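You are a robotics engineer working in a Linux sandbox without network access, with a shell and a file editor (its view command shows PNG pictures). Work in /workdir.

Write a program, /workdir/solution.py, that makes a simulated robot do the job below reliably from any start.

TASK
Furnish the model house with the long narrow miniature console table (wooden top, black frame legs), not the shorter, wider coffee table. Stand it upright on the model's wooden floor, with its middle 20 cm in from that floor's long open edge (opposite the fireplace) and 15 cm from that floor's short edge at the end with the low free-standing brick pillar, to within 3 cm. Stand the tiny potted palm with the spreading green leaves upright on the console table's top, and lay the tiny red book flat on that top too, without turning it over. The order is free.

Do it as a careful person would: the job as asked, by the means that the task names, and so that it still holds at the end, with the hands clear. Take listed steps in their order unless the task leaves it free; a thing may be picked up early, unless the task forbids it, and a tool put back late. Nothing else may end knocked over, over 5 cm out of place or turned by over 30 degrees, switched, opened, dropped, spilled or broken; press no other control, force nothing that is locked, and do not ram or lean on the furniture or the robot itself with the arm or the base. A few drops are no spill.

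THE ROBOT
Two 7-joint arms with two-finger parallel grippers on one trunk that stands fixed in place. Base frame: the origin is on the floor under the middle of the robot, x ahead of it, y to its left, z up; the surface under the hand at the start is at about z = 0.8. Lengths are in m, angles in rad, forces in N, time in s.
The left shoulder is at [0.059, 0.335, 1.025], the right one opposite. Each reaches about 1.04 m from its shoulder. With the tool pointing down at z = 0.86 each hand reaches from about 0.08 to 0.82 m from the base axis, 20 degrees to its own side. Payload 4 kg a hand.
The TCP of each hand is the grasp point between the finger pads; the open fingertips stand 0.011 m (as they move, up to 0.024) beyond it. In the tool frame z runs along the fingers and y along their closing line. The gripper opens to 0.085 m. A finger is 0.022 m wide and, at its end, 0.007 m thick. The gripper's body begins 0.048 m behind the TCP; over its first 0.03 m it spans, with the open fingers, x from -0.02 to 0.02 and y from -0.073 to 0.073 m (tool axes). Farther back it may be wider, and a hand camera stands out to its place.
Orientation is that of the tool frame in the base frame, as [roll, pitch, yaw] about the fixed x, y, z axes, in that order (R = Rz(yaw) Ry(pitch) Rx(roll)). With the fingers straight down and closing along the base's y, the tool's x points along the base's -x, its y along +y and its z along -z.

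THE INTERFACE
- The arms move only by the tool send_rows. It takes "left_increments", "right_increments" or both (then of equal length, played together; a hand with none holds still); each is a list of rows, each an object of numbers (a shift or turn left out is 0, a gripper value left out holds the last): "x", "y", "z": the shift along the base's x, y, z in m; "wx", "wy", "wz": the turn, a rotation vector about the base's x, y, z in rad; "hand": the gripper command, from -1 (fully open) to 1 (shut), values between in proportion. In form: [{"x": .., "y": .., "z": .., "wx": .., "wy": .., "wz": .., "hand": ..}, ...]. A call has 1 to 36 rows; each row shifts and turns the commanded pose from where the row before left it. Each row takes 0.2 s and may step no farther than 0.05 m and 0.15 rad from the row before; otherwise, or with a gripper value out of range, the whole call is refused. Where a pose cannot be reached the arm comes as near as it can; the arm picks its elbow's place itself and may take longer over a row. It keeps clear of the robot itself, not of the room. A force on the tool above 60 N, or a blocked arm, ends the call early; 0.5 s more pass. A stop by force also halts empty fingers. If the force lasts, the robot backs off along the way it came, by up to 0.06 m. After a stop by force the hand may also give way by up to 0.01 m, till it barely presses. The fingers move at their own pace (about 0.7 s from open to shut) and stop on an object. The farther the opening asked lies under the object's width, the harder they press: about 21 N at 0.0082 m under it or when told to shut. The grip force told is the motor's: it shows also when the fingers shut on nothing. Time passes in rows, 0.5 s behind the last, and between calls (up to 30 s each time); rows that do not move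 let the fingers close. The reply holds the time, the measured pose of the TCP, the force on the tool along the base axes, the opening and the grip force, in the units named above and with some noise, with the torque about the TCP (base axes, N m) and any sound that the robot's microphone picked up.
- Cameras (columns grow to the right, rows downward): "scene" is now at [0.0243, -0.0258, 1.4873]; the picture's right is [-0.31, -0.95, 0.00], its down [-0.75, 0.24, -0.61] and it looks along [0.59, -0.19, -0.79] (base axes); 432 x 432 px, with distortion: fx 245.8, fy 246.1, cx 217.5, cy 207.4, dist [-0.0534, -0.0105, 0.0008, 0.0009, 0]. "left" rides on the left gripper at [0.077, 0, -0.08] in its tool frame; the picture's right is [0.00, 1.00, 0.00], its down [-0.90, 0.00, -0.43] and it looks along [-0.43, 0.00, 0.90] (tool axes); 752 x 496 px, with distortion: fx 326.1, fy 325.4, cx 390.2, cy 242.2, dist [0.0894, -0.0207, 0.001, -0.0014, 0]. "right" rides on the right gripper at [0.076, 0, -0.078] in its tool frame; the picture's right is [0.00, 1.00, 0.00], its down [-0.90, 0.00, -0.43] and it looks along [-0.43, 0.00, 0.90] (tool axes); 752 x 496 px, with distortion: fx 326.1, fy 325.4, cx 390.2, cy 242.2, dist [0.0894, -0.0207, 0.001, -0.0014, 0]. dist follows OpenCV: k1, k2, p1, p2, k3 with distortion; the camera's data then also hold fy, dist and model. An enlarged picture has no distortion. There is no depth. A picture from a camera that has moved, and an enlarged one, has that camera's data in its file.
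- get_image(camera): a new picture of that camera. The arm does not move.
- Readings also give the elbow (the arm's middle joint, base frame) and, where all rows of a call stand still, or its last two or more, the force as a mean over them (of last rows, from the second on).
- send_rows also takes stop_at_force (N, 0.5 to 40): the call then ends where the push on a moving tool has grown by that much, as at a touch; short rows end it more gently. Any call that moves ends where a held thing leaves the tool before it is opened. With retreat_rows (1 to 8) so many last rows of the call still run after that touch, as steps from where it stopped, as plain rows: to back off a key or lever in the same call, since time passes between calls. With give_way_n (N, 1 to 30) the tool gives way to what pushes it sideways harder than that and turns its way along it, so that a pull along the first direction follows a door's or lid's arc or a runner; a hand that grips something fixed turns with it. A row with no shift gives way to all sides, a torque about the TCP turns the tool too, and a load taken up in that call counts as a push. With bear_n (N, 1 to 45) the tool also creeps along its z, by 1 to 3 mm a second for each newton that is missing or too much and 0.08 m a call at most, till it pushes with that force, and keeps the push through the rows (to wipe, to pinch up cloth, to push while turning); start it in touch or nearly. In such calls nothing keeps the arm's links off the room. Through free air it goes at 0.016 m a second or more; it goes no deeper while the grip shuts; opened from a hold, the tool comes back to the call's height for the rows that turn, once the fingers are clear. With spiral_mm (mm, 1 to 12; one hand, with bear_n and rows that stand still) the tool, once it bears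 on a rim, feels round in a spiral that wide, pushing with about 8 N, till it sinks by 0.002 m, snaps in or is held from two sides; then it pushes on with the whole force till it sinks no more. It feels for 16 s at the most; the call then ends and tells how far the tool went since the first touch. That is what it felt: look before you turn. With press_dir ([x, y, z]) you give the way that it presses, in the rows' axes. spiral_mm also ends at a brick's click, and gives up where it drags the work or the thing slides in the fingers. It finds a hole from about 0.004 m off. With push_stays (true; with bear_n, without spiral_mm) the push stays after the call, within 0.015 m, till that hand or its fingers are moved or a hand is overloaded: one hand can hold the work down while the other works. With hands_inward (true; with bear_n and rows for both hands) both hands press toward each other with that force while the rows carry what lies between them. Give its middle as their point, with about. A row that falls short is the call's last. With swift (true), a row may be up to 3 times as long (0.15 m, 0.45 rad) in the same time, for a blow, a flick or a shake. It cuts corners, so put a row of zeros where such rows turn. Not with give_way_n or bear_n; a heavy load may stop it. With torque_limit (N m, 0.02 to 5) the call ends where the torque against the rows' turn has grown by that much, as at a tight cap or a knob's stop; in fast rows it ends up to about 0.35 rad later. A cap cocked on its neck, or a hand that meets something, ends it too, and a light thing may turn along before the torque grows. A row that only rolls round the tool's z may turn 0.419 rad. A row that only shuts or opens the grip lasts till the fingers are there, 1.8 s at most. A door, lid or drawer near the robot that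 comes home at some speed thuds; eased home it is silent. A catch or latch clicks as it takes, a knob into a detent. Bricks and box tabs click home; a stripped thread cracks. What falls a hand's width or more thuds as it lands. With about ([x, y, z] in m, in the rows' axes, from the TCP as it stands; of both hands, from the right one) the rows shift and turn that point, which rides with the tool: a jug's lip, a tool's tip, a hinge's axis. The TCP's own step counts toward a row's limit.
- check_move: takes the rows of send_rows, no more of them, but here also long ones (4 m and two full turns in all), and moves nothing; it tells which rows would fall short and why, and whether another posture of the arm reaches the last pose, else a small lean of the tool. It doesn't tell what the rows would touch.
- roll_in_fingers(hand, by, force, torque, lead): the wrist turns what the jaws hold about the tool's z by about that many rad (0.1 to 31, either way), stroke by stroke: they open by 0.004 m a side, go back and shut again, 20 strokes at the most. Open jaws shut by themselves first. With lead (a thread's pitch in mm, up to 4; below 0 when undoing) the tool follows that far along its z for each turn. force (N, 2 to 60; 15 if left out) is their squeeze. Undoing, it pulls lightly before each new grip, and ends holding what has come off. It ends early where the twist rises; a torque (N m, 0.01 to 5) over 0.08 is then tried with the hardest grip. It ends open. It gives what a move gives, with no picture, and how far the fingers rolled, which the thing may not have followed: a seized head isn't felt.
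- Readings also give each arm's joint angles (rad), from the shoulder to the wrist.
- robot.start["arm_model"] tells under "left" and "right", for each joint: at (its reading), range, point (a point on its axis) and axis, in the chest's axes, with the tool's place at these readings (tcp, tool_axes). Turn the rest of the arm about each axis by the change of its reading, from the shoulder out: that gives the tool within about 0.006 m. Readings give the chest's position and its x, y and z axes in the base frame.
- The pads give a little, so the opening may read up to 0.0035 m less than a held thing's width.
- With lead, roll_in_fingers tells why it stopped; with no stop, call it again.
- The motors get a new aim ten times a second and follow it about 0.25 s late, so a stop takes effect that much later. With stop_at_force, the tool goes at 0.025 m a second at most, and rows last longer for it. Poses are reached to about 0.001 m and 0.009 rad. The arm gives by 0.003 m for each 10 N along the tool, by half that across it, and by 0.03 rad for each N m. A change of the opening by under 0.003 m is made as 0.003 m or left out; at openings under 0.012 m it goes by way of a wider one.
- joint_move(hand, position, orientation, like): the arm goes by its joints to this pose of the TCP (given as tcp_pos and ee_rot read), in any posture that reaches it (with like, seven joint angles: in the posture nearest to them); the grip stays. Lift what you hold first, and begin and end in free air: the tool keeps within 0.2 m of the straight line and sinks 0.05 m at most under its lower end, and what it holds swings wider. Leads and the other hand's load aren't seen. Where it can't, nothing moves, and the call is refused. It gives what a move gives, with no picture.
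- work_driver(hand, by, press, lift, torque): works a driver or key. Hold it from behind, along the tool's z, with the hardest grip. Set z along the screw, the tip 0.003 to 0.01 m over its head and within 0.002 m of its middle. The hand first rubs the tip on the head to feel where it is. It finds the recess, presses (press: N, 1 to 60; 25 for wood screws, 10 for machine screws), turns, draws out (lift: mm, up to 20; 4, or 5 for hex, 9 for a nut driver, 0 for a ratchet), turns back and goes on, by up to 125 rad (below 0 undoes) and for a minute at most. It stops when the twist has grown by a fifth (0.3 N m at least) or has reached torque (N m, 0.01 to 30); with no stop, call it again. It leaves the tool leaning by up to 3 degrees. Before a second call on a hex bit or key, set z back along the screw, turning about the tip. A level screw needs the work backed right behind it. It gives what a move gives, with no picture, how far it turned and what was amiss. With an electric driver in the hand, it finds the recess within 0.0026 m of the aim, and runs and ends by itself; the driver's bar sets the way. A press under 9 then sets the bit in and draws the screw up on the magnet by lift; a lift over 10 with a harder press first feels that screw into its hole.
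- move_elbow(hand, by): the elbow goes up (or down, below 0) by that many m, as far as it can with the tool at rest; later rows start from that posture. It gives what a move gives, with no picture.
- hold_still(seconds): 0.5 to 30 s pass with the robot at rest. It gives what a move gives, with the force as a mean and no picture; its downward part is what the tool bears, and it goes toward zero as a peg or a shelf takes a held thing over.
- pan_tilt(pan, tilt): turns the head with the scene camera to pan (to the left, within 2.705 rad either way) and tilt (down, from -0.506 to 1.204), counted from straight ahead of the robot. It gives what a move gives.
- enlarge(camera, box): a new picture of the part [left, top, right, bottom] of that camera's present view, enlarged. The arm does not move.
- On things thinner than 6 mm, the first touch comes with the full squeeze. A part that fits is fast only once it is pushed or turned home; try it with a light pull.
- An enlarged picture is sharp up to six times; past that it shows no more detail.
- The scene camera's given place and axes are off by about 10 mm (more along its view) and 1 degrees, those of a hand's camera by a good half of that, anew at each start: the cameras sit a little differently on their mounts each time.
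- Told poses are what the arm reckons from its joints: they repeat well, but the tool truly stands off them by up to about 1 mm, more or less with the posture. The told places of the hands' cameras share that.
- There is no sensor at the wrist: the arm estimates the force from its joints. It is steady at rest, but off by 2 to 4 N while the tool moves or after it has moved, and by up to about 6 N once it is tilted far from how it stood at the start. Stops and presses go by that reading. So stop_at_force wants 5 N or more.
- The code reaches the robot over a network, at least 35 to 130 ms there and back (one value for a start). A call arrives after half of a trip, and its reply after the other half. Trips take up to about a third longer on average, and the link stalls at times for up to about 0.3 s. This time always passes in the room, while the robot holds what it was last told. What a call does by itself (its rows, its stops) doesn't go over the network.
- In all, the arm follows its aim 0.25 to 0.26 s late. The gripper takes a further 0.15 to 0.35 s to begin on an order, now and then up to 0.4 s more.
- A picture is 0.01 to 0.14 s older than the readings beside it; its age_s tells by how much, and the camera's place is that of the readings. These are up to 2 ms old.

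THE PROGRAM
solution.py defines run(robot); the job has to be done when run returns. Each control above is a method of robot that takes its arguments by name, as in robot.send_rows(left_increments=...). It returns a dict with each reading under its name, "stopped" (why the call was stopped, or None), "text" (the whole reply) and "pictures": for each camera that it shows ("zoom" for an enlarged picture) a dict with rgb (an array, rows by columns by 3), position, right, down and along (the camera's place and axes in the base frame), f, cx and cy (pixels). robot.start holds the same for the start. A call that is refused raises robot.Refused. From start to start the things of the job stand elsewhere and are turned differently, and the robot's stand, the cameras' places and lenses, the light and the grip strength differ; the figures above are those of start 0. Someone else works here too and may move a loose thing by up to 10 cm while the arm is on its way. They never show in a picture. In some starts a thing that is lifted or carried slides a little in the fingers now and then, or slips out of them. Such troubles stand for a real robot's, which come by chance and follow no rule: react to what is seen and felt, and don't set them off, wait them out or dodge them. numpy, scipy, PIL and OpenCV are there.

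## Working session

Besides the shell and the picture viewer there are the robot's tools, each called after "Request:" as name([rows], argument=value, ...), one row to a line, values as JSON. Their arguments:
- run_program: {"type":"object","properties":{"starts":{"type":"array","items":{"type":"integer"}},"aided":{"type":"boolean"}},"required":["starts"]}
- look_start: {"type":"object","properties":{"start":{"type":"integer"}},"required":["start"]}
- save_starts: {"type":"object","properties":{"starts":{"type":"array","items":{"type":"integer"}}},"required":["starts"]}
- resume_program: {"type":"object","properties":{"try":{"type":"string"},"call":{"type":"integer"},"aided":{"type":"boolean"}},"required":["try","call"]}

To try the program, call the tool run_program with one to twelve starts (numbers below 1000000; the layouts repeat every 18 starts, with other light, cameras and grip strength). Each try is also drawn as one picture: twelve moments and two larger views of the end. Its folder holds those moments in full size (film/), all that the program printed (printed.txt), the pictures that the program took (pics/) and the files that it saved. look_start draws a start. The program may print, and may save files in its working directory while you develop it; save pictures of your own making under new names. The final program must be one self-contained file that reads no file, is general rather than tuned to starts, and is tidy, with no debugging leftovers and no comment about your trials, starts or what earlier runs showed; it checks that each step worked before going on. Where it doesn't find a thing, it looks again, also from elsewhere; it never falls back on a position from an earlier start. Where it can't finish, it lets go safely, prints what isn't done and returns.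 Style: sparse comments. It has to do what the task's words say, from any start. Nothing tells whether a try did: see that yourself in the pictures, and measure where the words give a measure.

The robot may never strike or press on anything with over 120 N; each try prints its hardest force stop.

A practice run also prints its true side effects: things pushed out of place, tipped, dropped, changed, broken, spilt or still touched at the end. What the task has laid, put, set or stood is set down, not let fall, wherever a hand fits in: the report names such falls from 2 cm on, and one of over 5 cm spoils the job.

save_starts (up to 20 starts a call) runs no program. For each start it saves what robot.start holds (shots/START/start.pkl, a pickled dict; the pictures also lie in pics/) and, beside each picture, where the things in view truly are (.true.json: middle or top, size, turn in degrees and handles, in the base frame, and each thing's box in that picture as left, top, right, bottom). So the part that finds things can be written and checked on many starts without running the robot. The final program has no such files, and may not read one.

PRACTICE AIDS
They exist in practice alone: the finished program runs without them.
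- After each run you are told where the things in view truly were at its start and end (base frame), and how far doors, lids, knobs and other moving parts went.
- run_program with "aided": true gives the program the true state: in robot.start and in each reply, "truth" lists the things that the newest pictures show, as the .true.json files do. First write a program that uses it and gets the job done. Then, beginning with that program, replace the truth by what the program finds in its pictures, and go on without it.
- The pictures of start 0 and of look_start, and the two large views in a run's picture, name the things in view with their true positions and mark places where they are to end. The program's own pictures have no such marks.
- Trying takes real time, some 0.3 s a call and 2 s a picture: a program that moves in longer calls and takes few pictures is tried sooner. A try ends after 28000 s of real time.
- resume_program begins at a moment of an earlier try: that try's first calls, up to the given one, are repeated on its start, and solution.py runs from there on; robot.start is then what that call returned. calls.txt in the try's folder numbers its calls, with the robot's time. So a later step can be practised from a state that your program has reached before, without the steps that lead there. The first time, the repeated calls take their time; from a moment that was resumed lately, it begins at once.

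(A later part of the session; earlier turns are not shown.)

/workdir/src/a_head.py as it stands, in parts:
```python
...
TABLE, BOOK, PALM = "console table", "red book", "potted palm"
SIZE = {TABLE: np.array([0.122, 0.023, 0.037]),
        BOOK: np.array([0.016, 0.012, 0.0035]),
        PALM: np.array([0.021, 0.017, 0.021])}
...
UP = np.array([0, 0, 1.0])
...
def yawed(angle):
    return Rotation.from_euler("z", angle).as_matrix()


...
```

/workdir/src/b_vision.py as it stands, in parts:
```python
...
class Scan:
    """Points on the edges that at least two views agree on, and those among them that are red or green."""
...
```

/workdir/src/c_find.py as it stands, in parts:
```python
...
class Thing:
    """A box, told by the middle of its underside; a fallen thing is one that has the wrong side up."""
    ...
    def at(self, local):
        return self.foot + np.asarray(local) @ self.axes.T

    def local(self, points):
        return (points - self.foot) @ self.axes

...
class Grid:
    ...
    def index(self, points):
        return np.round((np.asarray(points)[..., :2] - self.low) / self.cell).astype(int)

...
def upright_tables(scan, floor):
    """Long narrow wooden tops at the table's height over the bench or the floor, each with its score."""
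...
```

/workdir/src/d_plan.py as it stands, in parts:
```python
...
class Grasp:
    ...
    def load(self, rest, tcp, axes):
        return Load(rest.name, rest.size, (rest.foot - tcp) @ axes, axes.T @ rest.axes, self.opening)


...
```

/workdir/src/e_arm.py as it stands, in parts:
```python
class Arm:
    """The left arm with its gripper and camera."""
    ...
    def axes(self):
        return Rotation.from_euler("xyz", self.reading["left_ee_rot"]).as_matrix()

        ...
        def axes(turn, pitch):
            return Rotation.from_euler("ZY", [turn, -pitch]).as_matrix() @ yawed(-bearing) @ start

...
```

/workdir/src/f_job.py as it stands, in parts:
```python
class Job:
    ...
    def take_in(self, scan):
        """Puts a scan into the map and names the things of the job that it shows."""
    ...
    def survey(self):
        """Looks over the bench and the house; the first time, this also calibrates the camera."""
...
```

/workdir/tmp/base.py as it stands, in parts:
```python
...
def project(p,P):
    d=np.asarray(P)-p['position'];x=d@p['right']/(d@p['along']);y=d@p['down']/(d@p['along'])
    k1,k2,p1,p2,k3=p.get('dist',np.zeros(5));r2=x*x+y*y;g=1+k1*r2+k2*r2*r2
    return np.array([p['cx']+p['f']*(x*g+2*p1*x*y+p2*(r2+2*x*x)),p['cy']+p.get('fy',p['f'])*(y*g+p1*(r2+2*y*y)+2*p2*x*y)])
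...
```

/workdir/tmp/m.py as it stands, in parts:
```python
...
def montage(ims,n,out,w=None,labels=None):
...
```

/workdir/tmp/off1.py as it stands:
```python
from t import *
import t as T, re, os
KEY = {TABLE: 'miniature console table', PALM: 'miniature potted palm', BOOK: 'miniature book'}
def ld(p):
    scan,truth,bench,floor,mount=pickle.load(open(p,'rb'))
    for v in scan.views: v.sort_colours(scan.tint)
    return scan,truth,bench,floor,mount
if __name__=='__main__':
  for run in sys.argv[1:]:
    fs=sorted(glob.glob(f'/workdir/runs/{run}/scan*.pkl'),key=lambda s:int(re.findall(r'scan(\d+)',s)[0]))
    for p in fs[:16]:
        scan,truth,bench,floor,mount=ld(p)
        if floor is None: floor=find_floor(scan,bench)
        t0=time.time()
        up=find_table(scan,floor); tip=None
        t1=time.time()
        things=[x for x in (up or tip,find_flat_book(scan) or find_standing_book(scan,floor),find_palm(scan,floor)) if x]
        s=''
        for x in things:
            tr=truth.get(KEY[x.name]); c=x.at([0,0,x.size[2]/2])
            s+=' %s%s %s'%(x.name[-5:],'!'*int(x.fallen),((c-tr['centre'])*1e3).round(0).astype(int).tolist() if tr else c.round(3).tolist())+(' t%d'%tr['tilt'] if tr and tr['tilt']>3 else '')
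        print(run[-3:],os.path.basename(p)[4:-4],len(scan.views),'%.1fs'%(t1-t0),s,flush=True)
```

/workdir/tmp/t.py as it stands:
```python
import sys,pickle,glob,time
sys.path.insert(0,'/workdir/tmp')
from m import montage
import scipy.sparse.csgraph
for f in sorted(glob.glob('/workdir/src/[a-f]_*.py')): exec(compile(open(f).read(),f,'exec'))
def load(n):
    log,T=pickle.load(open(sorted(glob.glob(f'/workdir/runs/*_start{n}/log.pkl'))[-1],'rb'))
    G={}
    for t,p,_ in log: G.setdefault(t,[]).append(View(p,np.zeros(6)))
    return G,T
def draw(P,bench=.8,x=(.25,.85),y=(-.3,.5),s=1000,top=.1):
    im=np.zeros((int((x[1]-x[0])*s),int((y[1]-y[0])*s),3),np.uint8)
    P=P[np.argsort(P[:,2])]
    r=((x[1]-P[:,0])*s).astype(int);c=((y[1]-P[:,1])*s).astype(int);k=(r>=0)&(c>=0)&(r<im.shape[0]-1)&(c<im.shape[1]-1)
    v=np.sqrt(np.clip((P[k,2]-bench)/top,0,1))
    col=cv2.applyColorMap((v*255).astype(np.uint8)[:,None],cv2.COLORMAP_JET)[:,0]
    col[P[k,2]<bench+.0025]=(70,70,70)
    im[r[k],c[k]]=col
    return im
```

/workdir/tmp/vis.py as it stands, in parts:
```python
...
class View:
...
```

Request:
run_program(starts=[133,134,135,136,137,138,139,140,141,142])

```text
start 133: the program ran to its end; ended at 333 s after 187 calls; force stops 0; side effects: none; picture: runs/029_start133/film.png
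truly, at the start (base frame, m): miniature console table middle [0.629, 0.084, 0.818], turned 92.0 degrees; model right room floor top [0.485, -0.05, 0.812], turned 90.0 degrees; miniature potted palm middle [0.536, 0.212, 0.811], turned -107.0 degrees; miniature console top top [0.629, 0.084, 0.837], turned 92.0 degrees; miniature book middle [0.591, 0.121, 0.802], turned 39.0 degrees; miniature box tree middle [0.353, -0.213, 0.928], turned 90.0 degrees; miniature floor lamp middle [0.545, 0.25, 0.841], turned 90.0 degrees; keep box lid middle [0.294, 0.3, 0.858], turned to -0.0 degrees (shut 0.0, open 105.0); floor veneer strip middle [0.43, 0.307, 0.801], turned -178.0 degrees; floor veneer strip middle [0.43, 0.275, 0.801], turned -180.0 degrees; miniature armchair middle [0.47, 0.195, 0.818], turned 170.0 degrees; resin armchair print middle [0.465, 0.411, 0.822], turned -180.0 degrees; miniature grey sofa middle [0.506, -0.205, 0.832], turned 94.0 degrees; model house middle [0.5, -0.31, 1.006], turned 90.0 degrees; soft dusting brush middle [0.575, 0.346, 0.805], turned 179.0 degrees; wooden keep box middle [0.29, 0.3, 0.827], turned 90.0 degrees
truly, at the end (base frame, m): miniature console table middle [0.502, -0.098, 0.831], turned 90.0 degrees; model right room floor top [0.485, -0.05, 0.812], turned 90.0 degrees; miniature potted palm middle [0.507, -0.098, 0.86], turned -158.0 degrees; miniature console top top [0.502, -0.098, 0.849], turned 90.0 degrees; miniature book middle [0.465, -0.1, 0.851], turned 90.0 degrees; miniature armchair middle [0.475, 0.115, 0.818], turned -175.0 degrees; miniature grey sofa middle [0.506, -0.205, 0.832], turned 94.0 degrees; miniature armchair middle [0.47, 0.195, 0.818], turned 170.0 degrees; miniature coffee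 table middle [0.59, 0.165, 0.81], turned 87.0 degrees; miniature rug middle [0.326, 0.138, 0.801], its own corners [[0.396, 0.084, 0.801], [0.396, 0.182, 0.801], [0.258, 0.19, 0.801], [0.257, 0.092, 0.801]], 100% lying open; miniature floor lamp middle [0.545, 0.25, 0.841], turned 90.0 degrees; miniature vase middle [0.615, 0.22, 0.808], turned 90.0 degrees; model house middle [0.5, -0.31, 1.006], turned 90.0 degrees; floor veneer strip middle [0.43, 0.275, 0.801], turned -180.0 degrees; miniature fruit bowl middle [0.615, 0.255, 0.804], turned 90.0 degrees; miniature cushion middle [0.746, 0.126, 0.804], turned 58.0 degrees
truly, parts that move: keep box lid turns from 0 (shut) to 105 (open) degrees: -0 at the start, -0 to -0 on the way, -0 at the end; miniature lamp switch slides from 0 (shut) to 4 (open) mm: 0 at the start, 0 to 0 on the way, 0 at the end
Setback: the console table slipped out
Setback: the console table slipped out
Done.

start 134: the program ran to its end; ended at 319 s after 164 calls; force stops 0; side effects: none; picture: runs/029_start134/film.png
truly, at the start (base frame, m): miniature console table middle [0.571, 0.043, 0.818], turned 92.0 degrees; model right room floor top [0.435, -0.1, 0.812], turned 90.0 degrees; miniature potted palm middle [0.473, 0.243, 0.811], turned -49.0 degrees; miniature console top top [0.571, 0.043, 0.837], turned 92.0 degrees; miniature book middle [0.508, 0.338, 0.802], turned 52.0 degrees; resin armchair print middle [0.415, 0.361, 0.822], turned -180.0 degrees; miniature floor lamp middle [0.495, 0.2, 0.841], turned 90.0 degrees; soft dusting brush middle [0.525, 0.296, 0.805], turned 179.0 degrees; floor veneer strip middle [0.38, 0.257, 0.801], turned -178.0 degrees; steel drip tray middle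 [0.415, 0.396, 0.806], turned 90.0 degrees; resin footstool print middle [0.415, 0.436, 0.815], turned -180.0 degrees; floor veneer strip middle [0.38, 0.225, 0.801], turned -180.0 degrees; keep box lid middle [0.244, 0.25, 0.858], turned to -0.0 degrees (shut 0.0, open 105.0); miniature armchair middle [0.42, 0.145, 0.818], turned 170.0 degrees; miniature fruit bowl middle [0.565, 0.205, 0.804], turned 90.0 degrees; plywood floor panel middle [0.535, 0.44, 0.804], turned 91.0 degrees
truly, at the end (base frame, m): miniature console table middle [0.451, -0.148, 0.831], turned 90.0 degrees; model right room floor top [0.435, -0.1, 0.812], turned 90.0 degrees; miniature potted palm middle [0.454, -0.15, 0.86], turned 7.0 degrees; miniature console top top [0.451, -0.148, 0.849], turned 90.0 degrees; miniature book middle [0.414, -0.149, 0.851], turned 90.0 degrees; miniature armchair middle [0.425, 0.065, 0.818], turned -175.0 degrees; miniature armchair middle [0.42, 0.145, 0.818], turned 170.0 degrees; miniature rug middle [0.276, 0.088, 0.801], its own corners [[0.346, 0.034, 0.801], [0.346, 0.132, 0.801], [0.208, 0.14, 0.801], [0.207, 0.042, 0.801]], 100% lying open; miniature grey sofa middle [0.457, -0.255, 0.832], turned 94.0 degrees; miniature coffee table middle [0.54, 0.115, 0.81], turned 87.0 degrees; miniature floor lamp middle [0.495, 0.2, 0.841], turned 90.0 degrees; model house middle [0.45, -0.36, 1.006], turned 90.0 degrees; floor veneer strip middle [0.38, 0.225, 0.801], turned -180.0 degrees; miniature vase middle [0.565, 0.17, 0.808], turned 90.0 degrees; keep box lid middle [0.244, 0.25, 0.858], turned to -0.0 degrees (shut 0.0, open 105.0); miniature cushion middle [0.668, 0.042, 0.804], turned 102.0 degrees
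truly, parts that move: keep box lid turns from 0 (shut) to 105 (open) degrees: -0 at the start, -0 to -0 on the way, -0 at the end; miniature lamp switch slides from 0 (shut) to 4 (open) mm: 0 at the start, 0 to 0 on the way, 0 at the end
Setback: the red book slipped out
Done.

start 135: the program ran to its end; ended at 262 s after 136 calls; force stops 0; side effects: none; picture: runs/029_start135/film.png
truly, at the start (base frame, m): miniature console table middle [0.56, 0.05, 0.818], turned 92.0 degrees; model right room floor top [0.435, -0.1, 0.812], turned 90.0 degrees; miniature potted palm middle [0.49, 0.254, 0.811], turned -70.0 degrees; miniature console top top [0.56, 0.05, 0.837], turned 92.0 degrees; miniature book middle [0.647, 0.189, 0.802], turned -86.0 degrees; miniature grey sofa middle [0.456, -0.255, 0.832], turned 94.0 degrees; resin armchair print middle [0.415, 0.361, 0.822], turned -180.0 degrees; model house middle [0.45, -0.36, 1.006], turned 90.0 degrees; soft dusting brush middle [0.525, 0.296, 0.805], turned 179.0 degrees; miniature floor lamp middle [0.495, 0.2, 0.841], turned 90.0 degrees; steel drip tray middle [0.415, 0.396, 0.806], turned 90.0 degrees; resin footstool print middle [0.415, 0.436, 0.815], turned -180.0 degrees; floor veneer strip middle [0.38, 0.257, 0.801], turned -178.0 degrees; curing box door middle [0.39, 0.596, 0.952], turned to 0.0 degrees (shut 0.0, open 115.0); keep box lid middle [0.244, 0.25, 0.858], turned to -0.0 degrees (shut 0.0, open 105.0); floor veneer strip middle [0.38, 0.225, 0.801], turned -180.0 degrees
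truly, at the end (base frame, m): miniature console table middle [0.451, -0.146, 0.831], turned 90.0 degrees; model right room floor top [0.435, -0.1, 0.812], turned 90.0 degrees; miniature potted palm middle [0.434, -0.146, 0.86], turned 12.0 degrees; miniature console top top [0.451, -0.146, 0.849], turned 90.0 degrees; miniature book middle [0.409, -0.146, 0.851], turned -90.0 degrees; miniature armchair middle [0.425, 0.065, 0.818], turned -175.0 degrees; miniature armchair middle [0.42, 0.145, 0.818], turned 170.0 degrees; miniature coffee table middle [0.54, 0.115, 0.81], turned 87.0 degrees; miniature rug middle [0.276, 0.088, 0.801], its own corners [[0.346, 0.033, 0.801], [0.347, 0.132, 0.801], [0.208, 0.14, 0.801], [0.207, 0.042, 0.801]], 100% lying open; miniature grey sofa middle [0.456, -0.255, 0.832], turned 94.0 degrees; miniature floor lamp middle [0.495, 0.2, 0.841], turned 90.0 degrees; miniature vase middle [0.565, 0.17, 0.808], turned 90.0 degrees; miniature cushion middle [0.668, 0.042, 0.804], turned 102.0 degrees; floor veneer strip middle [0.38, 0.225, 0.801], turned -180.0 degrees; model house middle [0.45, -0.36, 1.006], turned 90.0 degrees; miniature fruit bowl middle [0.565, 0.205, 0.804], turned 90.0 degrees
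truly, parts that move: curing box door turns from 0 (shut) to 115 (open) degrees: 0 at the start, 0 to 0 on the way, 0 at the end; keep box lid turns from 0 (shut) to 105 (open) degrees: -0 at the start, -0 to -0 on the way, -0 at the end; miniature lamp switch slides from 0 (shut) to 4 (open) mm: 0 at the start, 0 to 0 on the way, 0 at the end
Done.

start 136: the program ran to its end; ended at 247 s after 136 calls; force stops 0; side effects: none; picture: runs/029_start136/film.png
truly, at the start (base frame, m): miniature console table middle [0.581, 0.063, 0.818], turned 92.0 degrees; model right room floor top [0.485, -0.1, 0.812], turned 90.0 degrees; miniature potted palm middle [0.641, 0.248, 0.811], turned 46.0 degrees; miniature console top top [0.581, 0.063, 0.837], turned 92.0 degrees; miniature book middle [0.588, 0.253, 0.802], turned -72.0 degrees; miniature box tree middle [0.353, -0.263, 0.928], turned 90.0 degrees; resin armchair print middle [0.465, 0.361, 0.822], turned -180.0 degrees; miniature floor lamp middle [0.545, 0.2, 0.841], turned 90.0 degrees; floor veneer strip middle [0.43, 0.257, 0.801], turned -178.0 degrees; keep box lid middle [0.294, 0.25, 0.858], turned to -0.0 degrees (shut 0.0, open 105.0); floor veneer strip middle [0.43, 0.225, 0.801], turned -180.0 degrees; soft dusting brush middle [0.575, 0.296, 0.805], turned 179.0 degrees; steel drip tray middle [0.465, 0.396, 0.806], turned 90.0 degrees; miniature armchair middle [0.47, 0.145, 0.818], turned 170.0 degrees; resin footstool print middle [0.465, 0.436, 0.815], turned -180.0 degrees; miniature grey sofa middle [0.506, -0.255, 0.832], turned 94.0 degrees
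truly, at the end (base frame, m): miniature console table middle [0.501, -0.147, 0.831], turned 90.0 degrees; model right room floor top [0.485, -0.1, 0.812], turned 90.0 degrees; miniature potted palm middle [0.506, -0.146, 0.86], turned 110.0 degrees; miniature console top top [0.501, -0.147, 0.849], turned 90.0 degrees; miniature book middle [0.465, -0.146, 0.851], turned -89.0 degrees; miniature armchair middle [0.475, 0.065, 0.818], turned -175.0 degrees; miniature armchair middle [0.47, 0.145, 0.818], turned 170.0 degrees; miniature coffee table middle [0.59, 0.115, 0.81], turned 87.0 degrees; miniature rug middle [0.326, 0.088, 0.801], its own corners [[0.396, 0.033, 0.801], [0.397, 0.132, 0.801], [0.258, 0.14, 0.801], [0.257, 0.042, 0.801]], 100% lying open; miniature grey sofa middle [0.506, -0.255, 0.832], turned 94.0 degrees; miniature floor lamp middle [0.545, 0.2, 0.841], turned 90.0 degrees; miniature vase middle [0.615, 0.17, 0.808], turned 90.0 degrees; model house middle [0.5, -0.36, 1.006], turned 90.0 degrees; floor veneer strip middle [0.43, 0.225, 0.801], turned -180.0 degrees; miniature fruit bowl middle [0.615, 0.205, 0.804], turned 90.0 degrees; keep box lid middle [0.294, 0.25, 0.858], turned to -0.0 degrees (shut 0.0, open 105.0)
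truly, parts that move: keep box lid turns from 0 (shut) to 105 (open) degrees: -0 at the start, -0 to -0 on the way, -0 at the end; miniature lamp switch slides from 0 (shut) to 4 (open) mm: 0 at the start, 0 to 0 on the way, 0 at the end
Done.

start 137: the program ran to its end; ended at 388 s after 213 calls; force stops 0; side effects: none; picture: runs/029_start137/film.png
truly, at the start (base frame, m): miniature console table middle [0.529, 0.032, 0.818], turned 92.0 degrees; model right room floor top [0.435, -0.1, 0.812], turned 90.0 degrees; miniature potted palm middle [0.617, 0.134, 0.811], turned -120.0 degrees; miniature console top top [0.529, 0.032, 0.837], turned 92.0 degrees; miniature book middle [0.449, 0.225, 0.802], turned 119.0 degrees; miniature floor lamp middle [0.495, 0.2, 0.841], turned 90.0 degrees; miniature armchair middle [0.42, 0.145, 0.818], turned 170.0 degrees; floor veneer strip middle [0.38, 0.225, 0.801], turned -180.0 degrees; keep box lid middle [0.244, 0.25, 0.858], turned to -0.0 degrees (shut 0.0, open 105.0); floor veneer strip middle [0.38, 0.257, 0.801], turned -178.0 degrees; miniature grey sofa middle [0.456, -0.255, 0.832], turned 94.0 degrees; miniature armchair middle [0.425, 0.065, 0.818], turned -175.0 degrees; miniature coffee table middle [0.54, 0.115, 0.81], turned 87.0 degrees; soft dusting brush middle [0.525, 0.296, 0.805], turned 179.0 degrees; resin armchair print middle [0.415, 0.361, 0.822], turned -180.0 degrees; miniature vase middle [0.565, 0.17, 0.808], turned 90.0 degrees
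truly, at the end (base frame, m): miniature console table middle [0.449, -0.149, 0.831], turned 90.0 degrees; model right room floor top [0.435, -0.1, 0.812], turned 90.0 degrees; miniature potted palm middle [0.451, -0.151, 0.86], turned -71.0 degrees; miniature console top top [0.449, -0.149, 0.849], turned 90.0 degrees; miniature book middle [0.417, -0.15, 0.851], turned 90.0 degrees; miniature armchair middle [0.425, 0.065, 0.818], turned -175.0 degrees; miniature armchair middle [0.42, 0.145, 0.818], turned 170.0 degrees; miniature coffee table middle [0.54, 0.115, 0.81], turned 87.0 degrees; miniature rug middle [0.276, 0.088, 0.801], its own corners [[0.346, 0.033, 0.801], [0.347, 0.132, 0.801], [0.208, 0.14, 0.801], [0.207, 0.042, 0.801]], 100% lying open; miniature grey sofa middle [0.456, -0.255, 0.832], turned 94.0 degrees; miniature floor lamp middle [0.495, 0.2, 0.841], turned 90.0 degrees; miniature vase middle [0.565, 0.17, 0.808], turned 90.0 degrees; model house middle [0.45, -0.36, 1.006], turned 90.0 degrees; floor veneer strip middle [0.382, 0.226, 0.801], turned 180.0 degrees; miniature cushion middle [0.668, 0.042, 0.804], turned 102.0 degrees; miniature fruit bowl middle [0.565, 0.205, 0.804], turned 90.0 degrees
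truly, parts that move: keep box lid turns from 0 (shut) to 105 (open) degrees: -0 at the start, -0 to -0 on the way, -0 at the end; miniature lamp switch slides from 0 (shut) to 4 (open) mm: 0 at the start, 0 to 0 on the way, 0 at the end
Setback: the fingers missed the red book
Setback: the red book slipped out
Setback: the red book is no longer where it was seen
Done.

start 138: the program ran to its end; ended at 546 s after 309 calls; force stops 0; side effects: none; picture: runs/029_start138/film.png
truly, at the start (base frame, m): miniature console table middle [0.557, 0.085, 0.818], turned 92.0 degrees; model right room floor top [0.435, -0.05, 0.812], turned 90.0 degrees; miniature potted palm middle [0.706, 0.18, 0.811], turned -168.0 degrees; miniature console top top [0.557, 0.085, 0.837], turned 92.0 degrees; miniature book middle [0.394, 0.253, 0.802], turned -104.0 degrees; miniature floor lamp middle [0.495, 0.25, 0.841], turned 90.0 degrees; soft dusting brush middle [0.525, 0.346, 0.805], turned 179.0 degrees; miniature fruit bowl middle [0.565, 0.255, 0.804], turned 90.0 degrees; resin armchair print middle [0.415, 0.411, 0.822], turned -180.0 degrees; miniature log middle [0.659, 0.338, 0.807], turned 90.0 degrees; miniature grey sofa middle [0.456, -0.205, 0.832], turned 94.0 degrees; miniature book middle [0.62, 0.264, 0.802], turned 125.0 degrees; miniature vase middle [0.565, 0.22, 0.808], turned 90.0 degrees; miniature log middle [0.662, 0.302, 0.807], turned 90.0 degrees; miniature log middle [0.668, 0.321, 0.807], turned 90.0 degrees; log dish middle [0.665, 0.315, 0.807], turned 90.0 degrees
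truly, at the end (base frame, m): miniature console table middle [0.449, -0.097, 0.831], turned 90.0 degrees; model right room floor top [0.435, -0.05, 0.812], turned 90.0 degrees; miniature potted palm middle [0.452, -0.101, 0.86], turned -114.0 degrees; miniature console top top [0.449, -0.097, 0.849], turned 90.0 degrees; miniature book middle [0.428, -0.098, 0.851], turned -90.0 degrees; miniature armchair middle [0.425, 0.115, 0.818], turned -175.0 degrees; miniature armchair middle [0.42, 0.195, 0.818], turned 170.0 degrees; miniature rug middle [0.276, 0.138, 0.801], its own corners [[0.346, 0.083, 0.801], [0.347, 0.182, 0.801], [0.208, 0.19, 0.801], [0.207, 0.092, 0.801]], 100% lying open; miniature coffee table middle [0.54, 0.165, 0.81], turned 87.0 degrees; miniature grey sofa middle [0.456, -0.205, 0.832], turned 94.0 degrees; miniature floor lamp middle [0.495, 0.25, 0.841], turned 90.0 degrees; miniature vase middle [0.565, 0.22, 0.808], turned 90.0 degrees; floor veneer strip middle [0.382, 0.272, 0.801], turned -180.0 degrees; model house middle [0.45, -0.31, 1.006], turned 90.0 degrees; miniature cushion middle [0.668, 0.092, 0.804], turned 102.0 degrees; keep box lid middle [0.244, 0.3, 0.858], turned to -0.0 degrees (shut 0.0, open 105.0)
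truly, parts that move: miniature lamp switch slides from 0 (shut) to 4 (open) mm: 0 at the start, 0 to 0 on the way, 0 at the end; keep box lid turns from 0 (shut) to 105 (open) degrees: -0 at the start, -0 to -0 on the way, -0 at the end
Setback: the fingers missed the red book
Setback: the fingers missed the red book
Setback: the potted palm has tilted in the fingers
Setback: the potted palm slipped out
Setback: the potted palm slipped out
Setback: the potted palm slipped out
Done.

start 139: the program ran to its end; ended at 646 s after 363 calls; force stops 0; side effects: none; picture: runs/029_start139/film.png
truly, at the start (base frame, m): miniature console table middle [0.588, 0.039, 0.818], turned 92.0 degrees; model right room floor top [0.485, -0.1, 0.812], turned 90.0 degrees; miniature potted palm middle [0.7, 0.093, 0.811], turned 161.0 degrees; miniature console top top [0.588, 0.039, 0.837], turned 92.0 degrees; miniature book middle [0.585, 0.22, 0.802], turned 97.0 degrees; miniature box tree middle [0.353, -0.263, 0.928], turned 90.0 degrees; miniature grey sofa middle [0.507, -0.255, 0.832], turned 94.0 degrees; keep box lid middle [0.294, 0.25, 0.858], turned to -0.0 degrees (shut 0.0, open 105.0); model house middle [0.5, -0.36, 1.006], turned 90.0 degrees; miniature armchair middle [0.47, 0.145, 0.818], turned 170.0 degrees; miniature floor lamp middle [0.545, 0.2, 0.841], turned 90.0 degrees; floor veneer strip middle [0.43, 0.225, 0.801], turned -180.0 degrees; floor veneer strip middle [0.43, 0.257, 0.801], turned -178.0 degrees; miniature armchair middle [0.475, 0.065, 0.818], turned -175.0 degrees; wooden keep box middle [0.29, 0.25, 0.827], turned 90.0 degrees; miniature rug middle [0.326, 0.088, 0.801], its own corners [[0.396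, 0.034, 0.801], [0.396, 0.132, 0.801], [0.258, 0.14, 0.801], [0.257, 0.042, 0.801]], 100% lying open
truly, at the end (base frame, m): miniature console table middle [0.499, -0.149, 0.831], turned 90.0 degrees; model right room floor top [0.485, -0.1, 0.812], turned 90.0 degrees; miniature potted palm middle [0.502, -0.151, 0.86], turned -76.0 degrees; miniature console top top [0.499, -0.149, 0.849], turned 90.0 degrees; miniature book middle [0.463, -0.15, 0.851], turned 90.0 degrees; miniature armchair middle [0.475, 0.065, 0.818], turned -175.0 degrees; miniature armchair middle [0.47, 0.145, 0.818], turned 170.0 degrees; miniature coffee table middle [0.59, 0.115, 0.81], turned 87.0 degrees; miniature grey sofa middle [0.507, -0.255, 0.832], turned 94.0 degrees; miniature rug middle [0.326, 0.088, 0.801], its own corners [[0.396, 0.034, 0.801], [0.396, 0.132, 0.801], [0.258, 0.14, 0.801], [0.257, 0.042, 0.801]], 100% lying open; miniature floor lamp middle [0.545, 0.2, 0.841], turned 90.0 degrees; miniature vase middle [0.615, 0.17, 0.808], turned 90.0 degrees; miniature cushion middle [0.718, 0.042, 0.804], turned 102.0 degrees; model house middle [0.5, -0.36, 1.006], turned 90.0 degrees; floor veneer strip middle [0.43, 0.225, 0.801], turned -180.0 degrees; miniature fruit bowl middle [0.615, 0.205, 0.804], turned 90.0 degrees
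truly, parts that move: keep box lid turns from 0 (shut) to 105 (open) degrees: -0 at the start, -0 to -0 on the way, -0 at the end; miniature lamp switch slides from 0 (shut) to 4 (open) mm: 0 at the start, 0 to 0 on the way, 0 at the end
Setback: the red book slipped out
Setback: the red book slipped out
Setback: the potted palm slipped out
Setback: the potted palm slipped out
Setback: the potted palm slipped out
Done.

start 140: the program ran to its end; ended at 300 s after 172 calls; force stops 0; side effects: none; picture: runs/029_start140/film.png
truly, at the start (base frame, m): miniature console table middle [0.595, -0.02, 0.818], turned 92.0 degrees; model right room floor top [0.485, -0.15, 0.812], turned 90.0 degrees; miniature potted palm middle [0.699, 0.128, 0.811], turned 124.0 degrees; miniature console top top [0.595, -0.02, 0.837], turned 92.0 degrees; miniature book middle [0.557, 0.019, 0.802], turned -38.0 degrees; miniature floor lamp middle [0.545, 0.15, 0.841], turned 90.0 degrees; miniature box tree middle [0.353, -0.313, 0.928], turned 90.0 degrees; miniature armchair middle [0.47, 0.095, 0.818], turned 170.0 degrees; miniature coffee table middle [0.59, 0.065, 0.81], turned 87.0 degrees; miniature vase middle [0.615, 0.12, 0.808], turned 90.0 degrees; miniature fruit bowl middle [0.615, 0.155, 0.804], turned 90.0 degrees; soft dusting brush middle [0.575, 0.246, 0.805], turned 179.0 degrees; floor veneer strip middle [0.43, 0.175, 0.801], turned -180.0 degrees; floor veneer strip middle [0.43, 0.207, 0.801], turned -178.0 degrees; miniature armchair middle [0.475, 0.015, 0.818], turned -175.0 degrees; miniature book middle [0.664, 0.137, 0.802], turned 100.0 degrees
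truly, at the end (base frame, m): miniature console table middle [0.498, -0.201, 0.831], turned 90.0 degrees; model right room floor top [0.485, -0.15, 0.812], turned 90.0 degrees; miniature potted palm middle [0.506, -0.201, 0.86], turned 98.0 degrees; miniature console top top [0.498, -0.201, 0.849], turned 90.0 degrees; miniature book middle [0.48, -0.2, 0.851], turned 90.0 degrees; miniature armchair middle [0.475, 0.015, 0.818], turned -175.0 degrees; miniature rug middle [0.326, 0.038, 0.801], its own corners [[0.396, -0.017, 0.801], [0.397, 0.082, 0.801], [0.258, 0.09, 0.801], [0.257, -0.008, 0.801]], 100% lying open; miniature armchair middle [0.47, 0.095, 0.818], turned 170.0 degrees; miniature grey sofa middle [0.506, -0.305, 0.832], turned 94.0 degrees; miniature coffee table middle [0.59, 0.065, 0.81], turned 87.0 degrees; miniature floor lamp middle [0.545, 0.15, 0.841], turned 90.0 degrees; model house middle [0.5, -0.41, 1.006], turned 90.0 degrees; floor veneer strip middle [0.43, 0.175, 0.801], turned -180.0 degrees; miniature vase middle [0.615, 0.12, 0.808], turned 90.0 degrees; keep box lid middle [0.294, 0.2, 0.858], turned to -0.0 degrees (shut 0.0, open 105.0); floor veneer strip middle [0.43, 0.207, 0.801], turned -178.0 degrees
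truly, parts that move: keep box lid turns from 0 (shut) to 105 (open) degrees: -0 at the start, -0 to -0 on the way, -0 at the end; miniature lamp switch slides from 0 (shut) to 4 (open) mm: 0 at the start, 0 to 0 on the way, 0 at the end; curing box door turns from 0 (shut) to 115 (open) degrees: 0 at the start, 0 to 0 on the way, 0 at the end
Setback: the fingers missed the red book
Done.

start 141: the program ran to its end; ended at 1577 s after 931 calls; force stops 0; side effects: vase tipped; curing box was pushed out of place; vase was pushed out of place; picture: runs/029_start141/film.png
truly, at the start (base frame, m): miniature console table middle [0.56, 0.013, 0.818], turned 92.0 degrees; model right room floor top [0.435, -0.15, 0.812], turned 90.0 degrees; miniature potted palm middle [0.638, 0.135, 0.811], turned 30.0 degrees; miniature console top top [0.56, 0.013, 0.837], turned 92.0 degrees; miniature book middle [0.609, 0.187, 0.802], turned -150.0 degrees; miniature floor lamp middle [0.495, 0.15, 0.841], turned 90.0 degrees; miniature lamp switch middle [0.508, 0.148, 0.803], slid to 0.0 (shut 0.0, open 0.004); soft dusting brush middle [0.525, 0.246, 0.805], turned 179.0 degrees; miniature fruit bowl middle [0.565, 0.155, 0.804], turned 90.0 degrees; miniature grey sofa middle [0.456, -0.305, 0.832], turned 94.0 degrees; miniature vase middle [0.565, 0.12, 0.808], turned 90.0 degrees; miniature coffee table middle [0.54, 0.065, 0.81], turned 87.0 degrees; miniature armchair middle [0.42, 0.095, 0.818], turned 170.0 degrees; miniature book middle [0.62, 0.164, 0.802], turned 125.0 degrees; miniature book middle [0.614, 0.137, 0.802], turned 100.0 degrees; resin armchair print middle [0.415, 0.311, 0.822], turned -180.0 degrees
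truly, at the end (base frame, m): miniature console table middle [0.45, -0.197, 0.831], turned 90.0 degrees; model right room floor top [0.435, -0.15, 0.812], turned 90.0 degrees; miniature potted palm middle [0.453, -0.2, 0.86], turned 110.0 degrees; miniature console top top [0.45, -0.197, 0.849], turned 90.0 degrees; miniature book middle [0.427, -0.199, 0.851], turned -88.0 degrees; miniature armchair middle [0.425, 0.015, 0.818], turned -175.0 degrees; miniature armchair middle [0.42, 0.095, 0.818], turned 170.0 degrees; miniature grey sofa middle [0.456, -0.305, 0.832], turned 94.0 degrees; miniature rug middle [0.276, 0.038, 0.801], its own corners [[0.346, -0.017, 0.801], [0.347, 0.082, 0.801], [0.208, 0.09, 0.801], [0.207, -0.008, 0.801]], 100% lying open; miniature coffee table middle [0.531, 0.121, 0.81], turned 96.0 degrees; miniature floor lamp middle [0.495, 0.15, 0.841], turned 90.0 degrees; miniature cushion middle [0.668, -0.008, 0.804], turned 102.0 degrees; floor veneer strip middle [0.38, 0.175, 0.801], turned -180.0 degrees; model house middle [0.45, -0.41, 1.006], turned 90.0 degrees; miniature vase middle [0.59, 0.137, 0.805], turned -7.0 degrees; miniature fruit bowl middle [0.564, 0.158, 0.804], turned 90.0 degrees
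truly, parts that move: miniature lamp switch slides from 0 (shut) to 4 (open) mm: 0 at the start, 0 to 0 on the way, 0 at the end; keep box lid turns from 0 (shut) to 105 (open) degrees: -0 at the start, -0 to -0 on the way, -0 at the end
Setback: the console table is no longer where it was seen
Setback: the console table slipped out
Setback: the console table slipped out
Setback: no room to take the console table
Setback: the console table slipped out
Setback: the console table slipped out
Setback: the console table slipped out
Setback: the hand did not get there: stopped in row 19 (left hand): the arm was blocked; the commanded pose is now the measured one
Setback: the hand did not get there: stopped in row 21 (left hand): the arm was blocked; the commanded pose is now the measured one
Setback: the hand did not get there: stopped in row 22 (left hand): the arm was blocked; the commanded pose is now the measured one
Setback: the console table slipped out
Setback: the console table could not be brought to its place
Setback: the hand did not get there: stopped in row 4 (left hand): the arm was blocked (upper arm on something outside); the commanded pose is now the measured one
Setback: the console table slipped out
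Setback: the console table could not be brought to its place
Setback: the red book slipped out
Setback: the red book slipped out
Not done: console table, red book, potted palm

start 142: the program ran to its end; ended at 443 s after 241 calls; force stops 0; side effects: none; picture: runs/029_start142/film.png
truly, at the start (base frame, m): miniature console table middle [0.541, 0.248, 0.818], turned 92.0 degrees; model right room floor top [0.435, -0.1, 0.812], turned 90.0 degrees; miniature potted palm middle [0.619, 0.059, 0.811], turned 58.0 degrees; miniature console top top [0.541, 0.248, 0.837], turned 92.0 degrees; miniature book middle [0.617, 0.023, 0.802], turned -90.0 degrees; miniature floor lamp middle [0.495, 0.2, 0.841], turned 90.0 degrees; soft dusting brush middle [0.525, 0.296, 0.805], turned 179.0 degrees; resin armchair print middle [0.415, 0.361, 0.822], turned -180.0 degrees; floor veneer strip middle [0.38, 0.257, 0.801], turned -178.0 degrees; floor veneer strip middle [0.38, 0.225, 0.801], turned -180.0 degrees; miniature armchair middle [0.42, 0.145, 0.818], turned 170.0 degrees; miniature fruit bowl middle [0.565, 0.205, 0.804], turned 90.0 degrees; steel drip tray middle [0.415, 0.396, 0.806], turned 90.0 degrees; miniature vase middle [0.565, 0.17, 0.808], turned 90.0 degrees; miniature grey sofa middle [0.457, -0.255, 0.832], turned 94.0 degrees; resin footstool print middle [0.415, 0.436, 0.815], turned -180.0 degrees
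truly, at the end (base frame, m): miniature console table middle [0.451, -0.146, 0.831], turned -90.0 degrees; model right room floor top [0.435, -0.1, 0.812], turned 90.0 degrees; miniature potted palm middle [0.458, -0.144, 0.86], turned 125.0 degrees; miniature console top top [0.451, -0.146, 0.849], turned -90.0 degrees; miniature book middle [0.416, -0.145, 0.851], turned 90.0 degrees; miniature armchair middle [0.425, 0.066, 0.818], turned -175.0 degrees; miniature rug middle [0.276, 0.088, 0.801], its own corners [[0.346, 0.034, 0.801], [0.346, 0.132, 0.801], [0.208, 0.14, 0.801], [0.207, 0.042, 0.801]], 100% lying open; miniature armchair middle [0.42, 0.145, 0.818], turned 170.0 degrees; miniature grey sofa middle [0.457, -0.255, 0.832], turned 94.0 degrees; miniature coffee table middle [0.54, 0.115, 0.81], turned 87.0 degrees; miniature floor lamp middle [0.495, 0.2, 0.841], turned 90.0 degrees; model house middle [0.45, -0.36, 1.006], turned 90.0 degrees; floor veneer strip middle [0.38, 0.225, 0.801], turned -180.0 degrees; miniature vase middle [0.565, 0.17, 0.808], turned 90.0 degrees; keep box lid middle [0.244, 0.25, 0.858], turned to -0.0 degrees (shut 0.0, open 105.0); floor veneer strip middle [0.38, 0.257, 0.801], turned -178.0 degrees
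truly, parts that move: miniature lamp switch slides from 0 (shut) to 4 (open) mm: 0 at the start, 0 to 0 on the way, 0 at the end; keep box lid turns from 0 (shut) to 105 (open) degrees: -0 at the start, -0 to -0 on the way, -0 at the end
Setback: the console table slipped out
Done.
```

View /workdir/runs/029_start141/film.png

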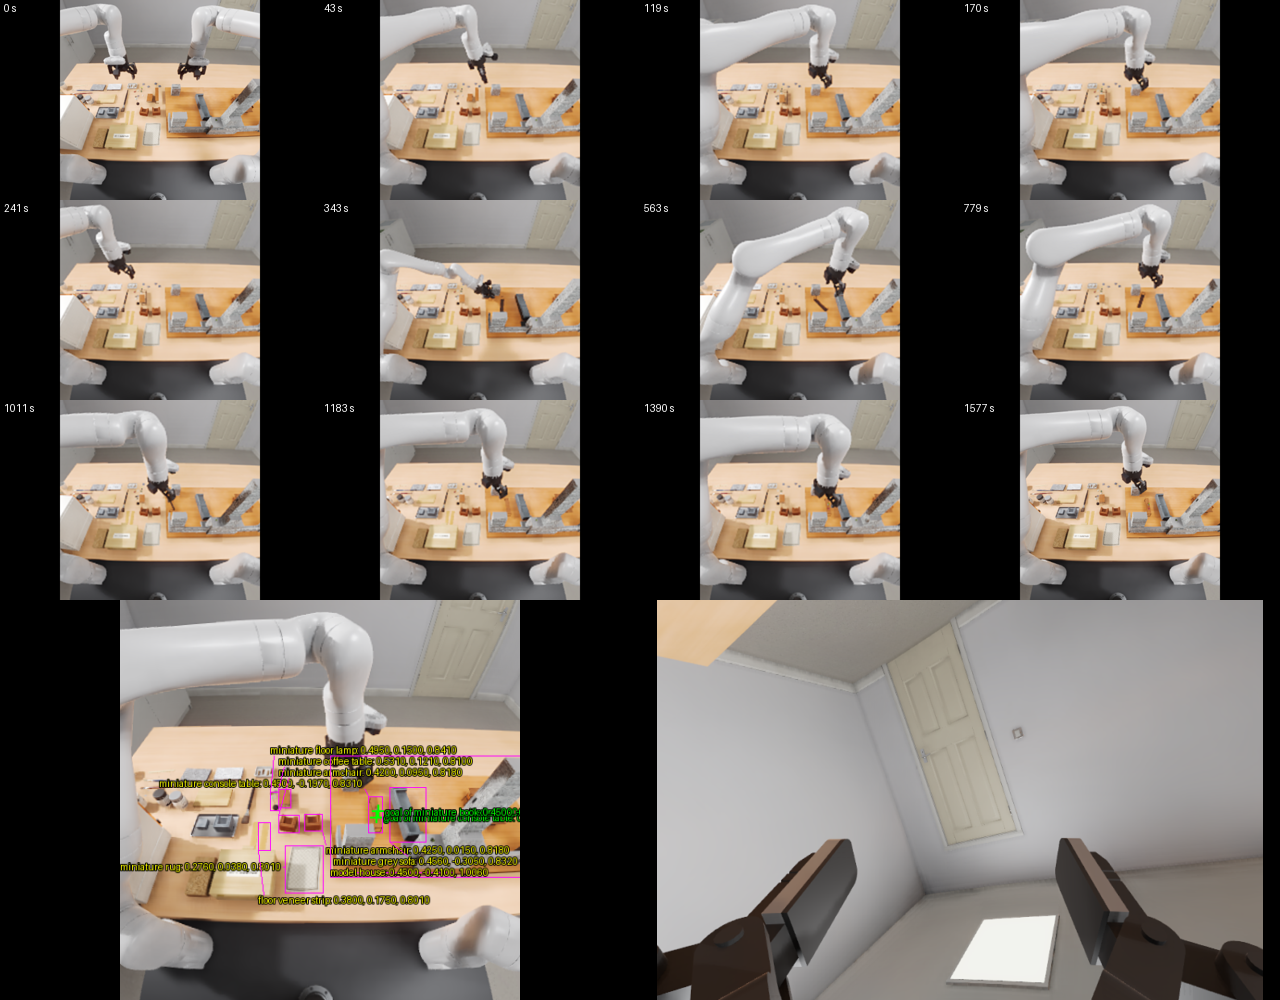

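```bash
cd /workdir/runs/029_start141 && ls; ls film | head -20 | tr '\n' ' '; ls pics | wc -l; ls pics | sed -n 1,8p | tr '\n' ' '; grep -v "send_rows$\|enlarge$" calls.txt | cut -c1-150 | head -50
```

```text
calls.txt
film
film.png
pics
printed.txt
solution.py
00_0s.png 01_43s.png 02_119s.png 03_170s.png 04_241s.png 05_343s.png 06_563s.png 07_779s.png 08_1011s.png 09_1183s.png 10_1390s.png 11_1577s.png 726
000_left.json 000_left.png 000_right.json 000_right.png 000_scene.json 000_scene.png 007_zoom.json 007_zoom.png 3 18.1 s joint_move
```

```bash
cd /workdir/tmp && cat > re_.py <<'EOF'
from off1 import *
import json
def load_run(run):
    d=f'/workdir/runs/{run}'
    calls=[(int(l.split()[0]),float(l.split()[1])) for l in open(d+'/calls.txt') if 'enlarge' in l]
    fs=sorted(glob.glob(d+'/pics/*_zoom.png'),key=lambda s:int(os.path.basename(s).split('_')[0]))
    def view(k,mount):
        j=json.load(open(fs[k][:-3]+'json')); j['rgb']=cv2.imread(fs[k])[...,::-1]; return View(j,mount)
    cache=f'/workdir/tmp/job_{run}.pkl'
    job=Job.__new__(Job); job.mapped=np.empty((0,3)); job.last_seen={}; job.table=job.load=job.floor=None; job.arm=Arm.__new__(Arm)
    if os.path.exists(cache): job.__dict__.update(pickle.load(open(cache,'rb')))
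    else:
        job.views_from=lambda *a:[view(k,np.zeros(6)) for k in range(19)]; job.survey(); del job.views_from; pickle.dump(job.__dict__,open(cache,'wb'))
    Z=[json.load(open(f[:-3]+'json'))['position'][2] for f in fs]
    return job,calls,lambda k:view(k,job.arm.mount),Z
if __name__=='__main__':
    job,calls,view,Z=load_run(sys.argv[1]); n=len(calls)
    scan=Scan([view(k) for k in range(n-4,n)],job.bench,job.tint)
    print([(round(s,2),t.foot.round(3)) for s,t in upright_tables(scan,job.floor)])
    for k,t in job.take_in(scan).items(): print(k,t.foot.round(4),t.axes[2].round(3),t.fallen)
    low=[k for k in range(n) if Z[k]<1.1]
    montage([view(k).rgb[...,::-1].copy() for k in low[:23]+[n-1]],6,'a.png',240,['%d %ds'%calls[k] for k in low[:23]+[n-1]])
EOF
python3 re_.py 029_start141
```

```text
[]
red book [ 0.4269 -0.1981  0.849 ] [0. 0. 1.] False
potted palm [ 0.4522 -0.2002  0.8502] [0. 0. 1.] False
```

View /workdir/tmp/a.png

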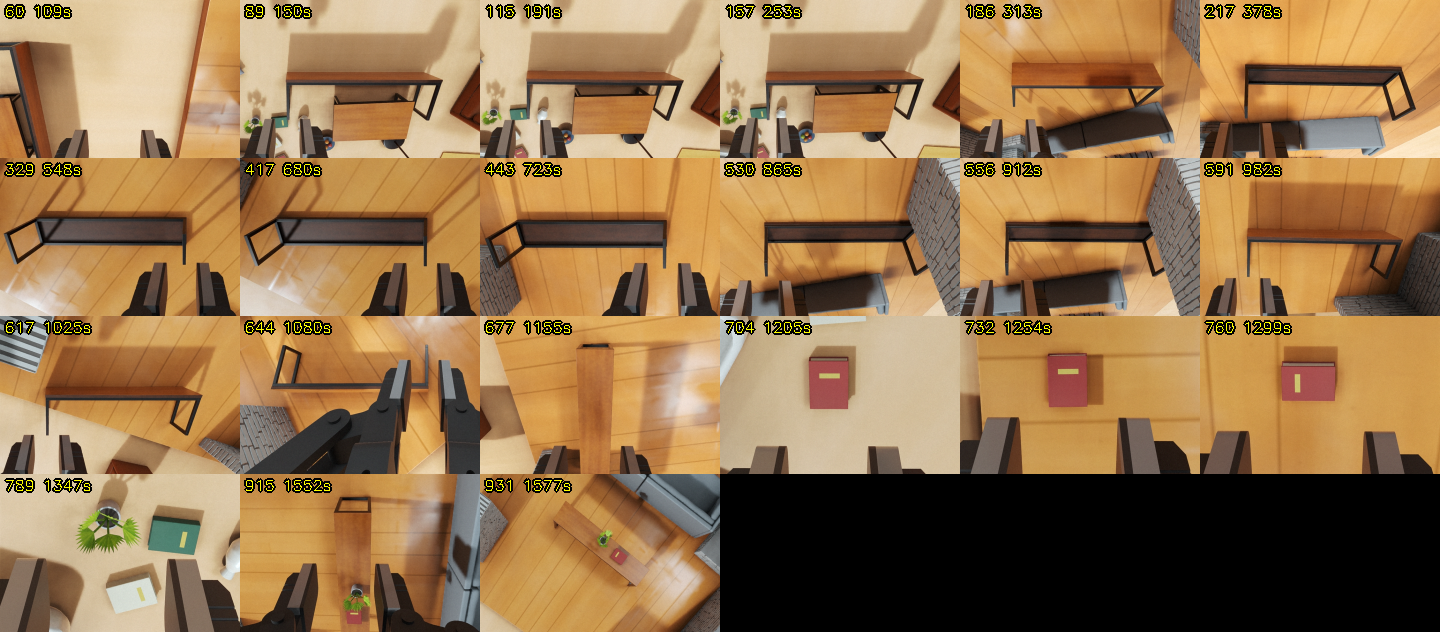

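```bash
cd /workdir/tmp && cat > r2.py <<'EOF'
from re_ import *
job,calls,view,Z=load_run('029_start141'); n=len(calls); C=[c for c,_ in calls]
def scan_at(call):
    k=C.index(call); return Scan([view(j) for j in range(k-3,k+1)],job.bench,job.tint)
old=T.fit_top
def ft(v,p,g):
    r=old(v,p,g); print('   fit',round(r[0],2),r[1].foot.round(3)); return r
T.fit_top=ft
ims=[]
for call in [c for c in C if 800<c<812][-1:]+[931]:
    s=scan_at(call); pickle.dump((s,{},job.bench,job.floor,job.arm.mount),open(f's141_{call}.pkl','wb')); print(call,[(round(a,2)) for a,t in upright_tables(s,job.floor)])
    tb=Thing(TABLE,np.array([.45,-.197,.812]),yawed(0),SIZE[TABLE])
    cells=np.stack(np.mgrid[-200:201,-60:61,0:1],-1)[:,:,0]*.0005+.037*UP
    row=[cv2.remap(v.rgb,np.float32(v.project(tb.at(cells))),None,cv2.INTER_LINEAR) for v in s.views]
    m=np.mean(row,0).astype(np.uint8); m2=m.copy()
    L=tb.local(s.points); L=L[(abs(L[:,2]-.037)<.003)&(abs(L[:,0])<.099)&(abs(L[:,1])<.029)]
    m2[(L[:,0]/.0005+200).astype(int),(L[:,1]/.0005+60).astype(int)]=(0,255,0); ims.append(np.hstack(row+[m,m2])[...,::-1])
top=np.hstack(ims); crops=[]
for call in (57,86,112,154):
    s=scan_at(call); v=s.views[0]; c=np.array([.575,.125,.808]); u=v.project(c).astype(int); im=v.rgb[...,::-1].copy()
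    P=s.points[(np.linalg.norm((s.points-c)[:,:2],axis=1)<.03)&(s.points[:,2]>.806)]
    for q in v.project(P): im[int(q[1]),int(q[0])]=(255,0,255)
    im=cv2.copyMakeBorder(im,99,99,99,99,0); crops.append(cv2.resize(im[u[1]+9:u[1]+189,u[0]+9:u[0]+189],(363,363),interpolation=cv2.INTER_CUBIC))
cv2.imwrite('a.png',np.vstack([top,np.hstack(crops)]))
EOF
grep -n enlarge ../runs/029_start141/calls.txt | awk -F: '$1>795&&$1<830{printf $1" "}'; python3 r2.py
```

```text
804 806 808 810 812 814 816 818 820 822 824 826 828    fit 0.51 [ 0.45  -0.197  0.813]
810 []
   fit 0.53 [ 0.453 -0.197  0.812]
931 []
```

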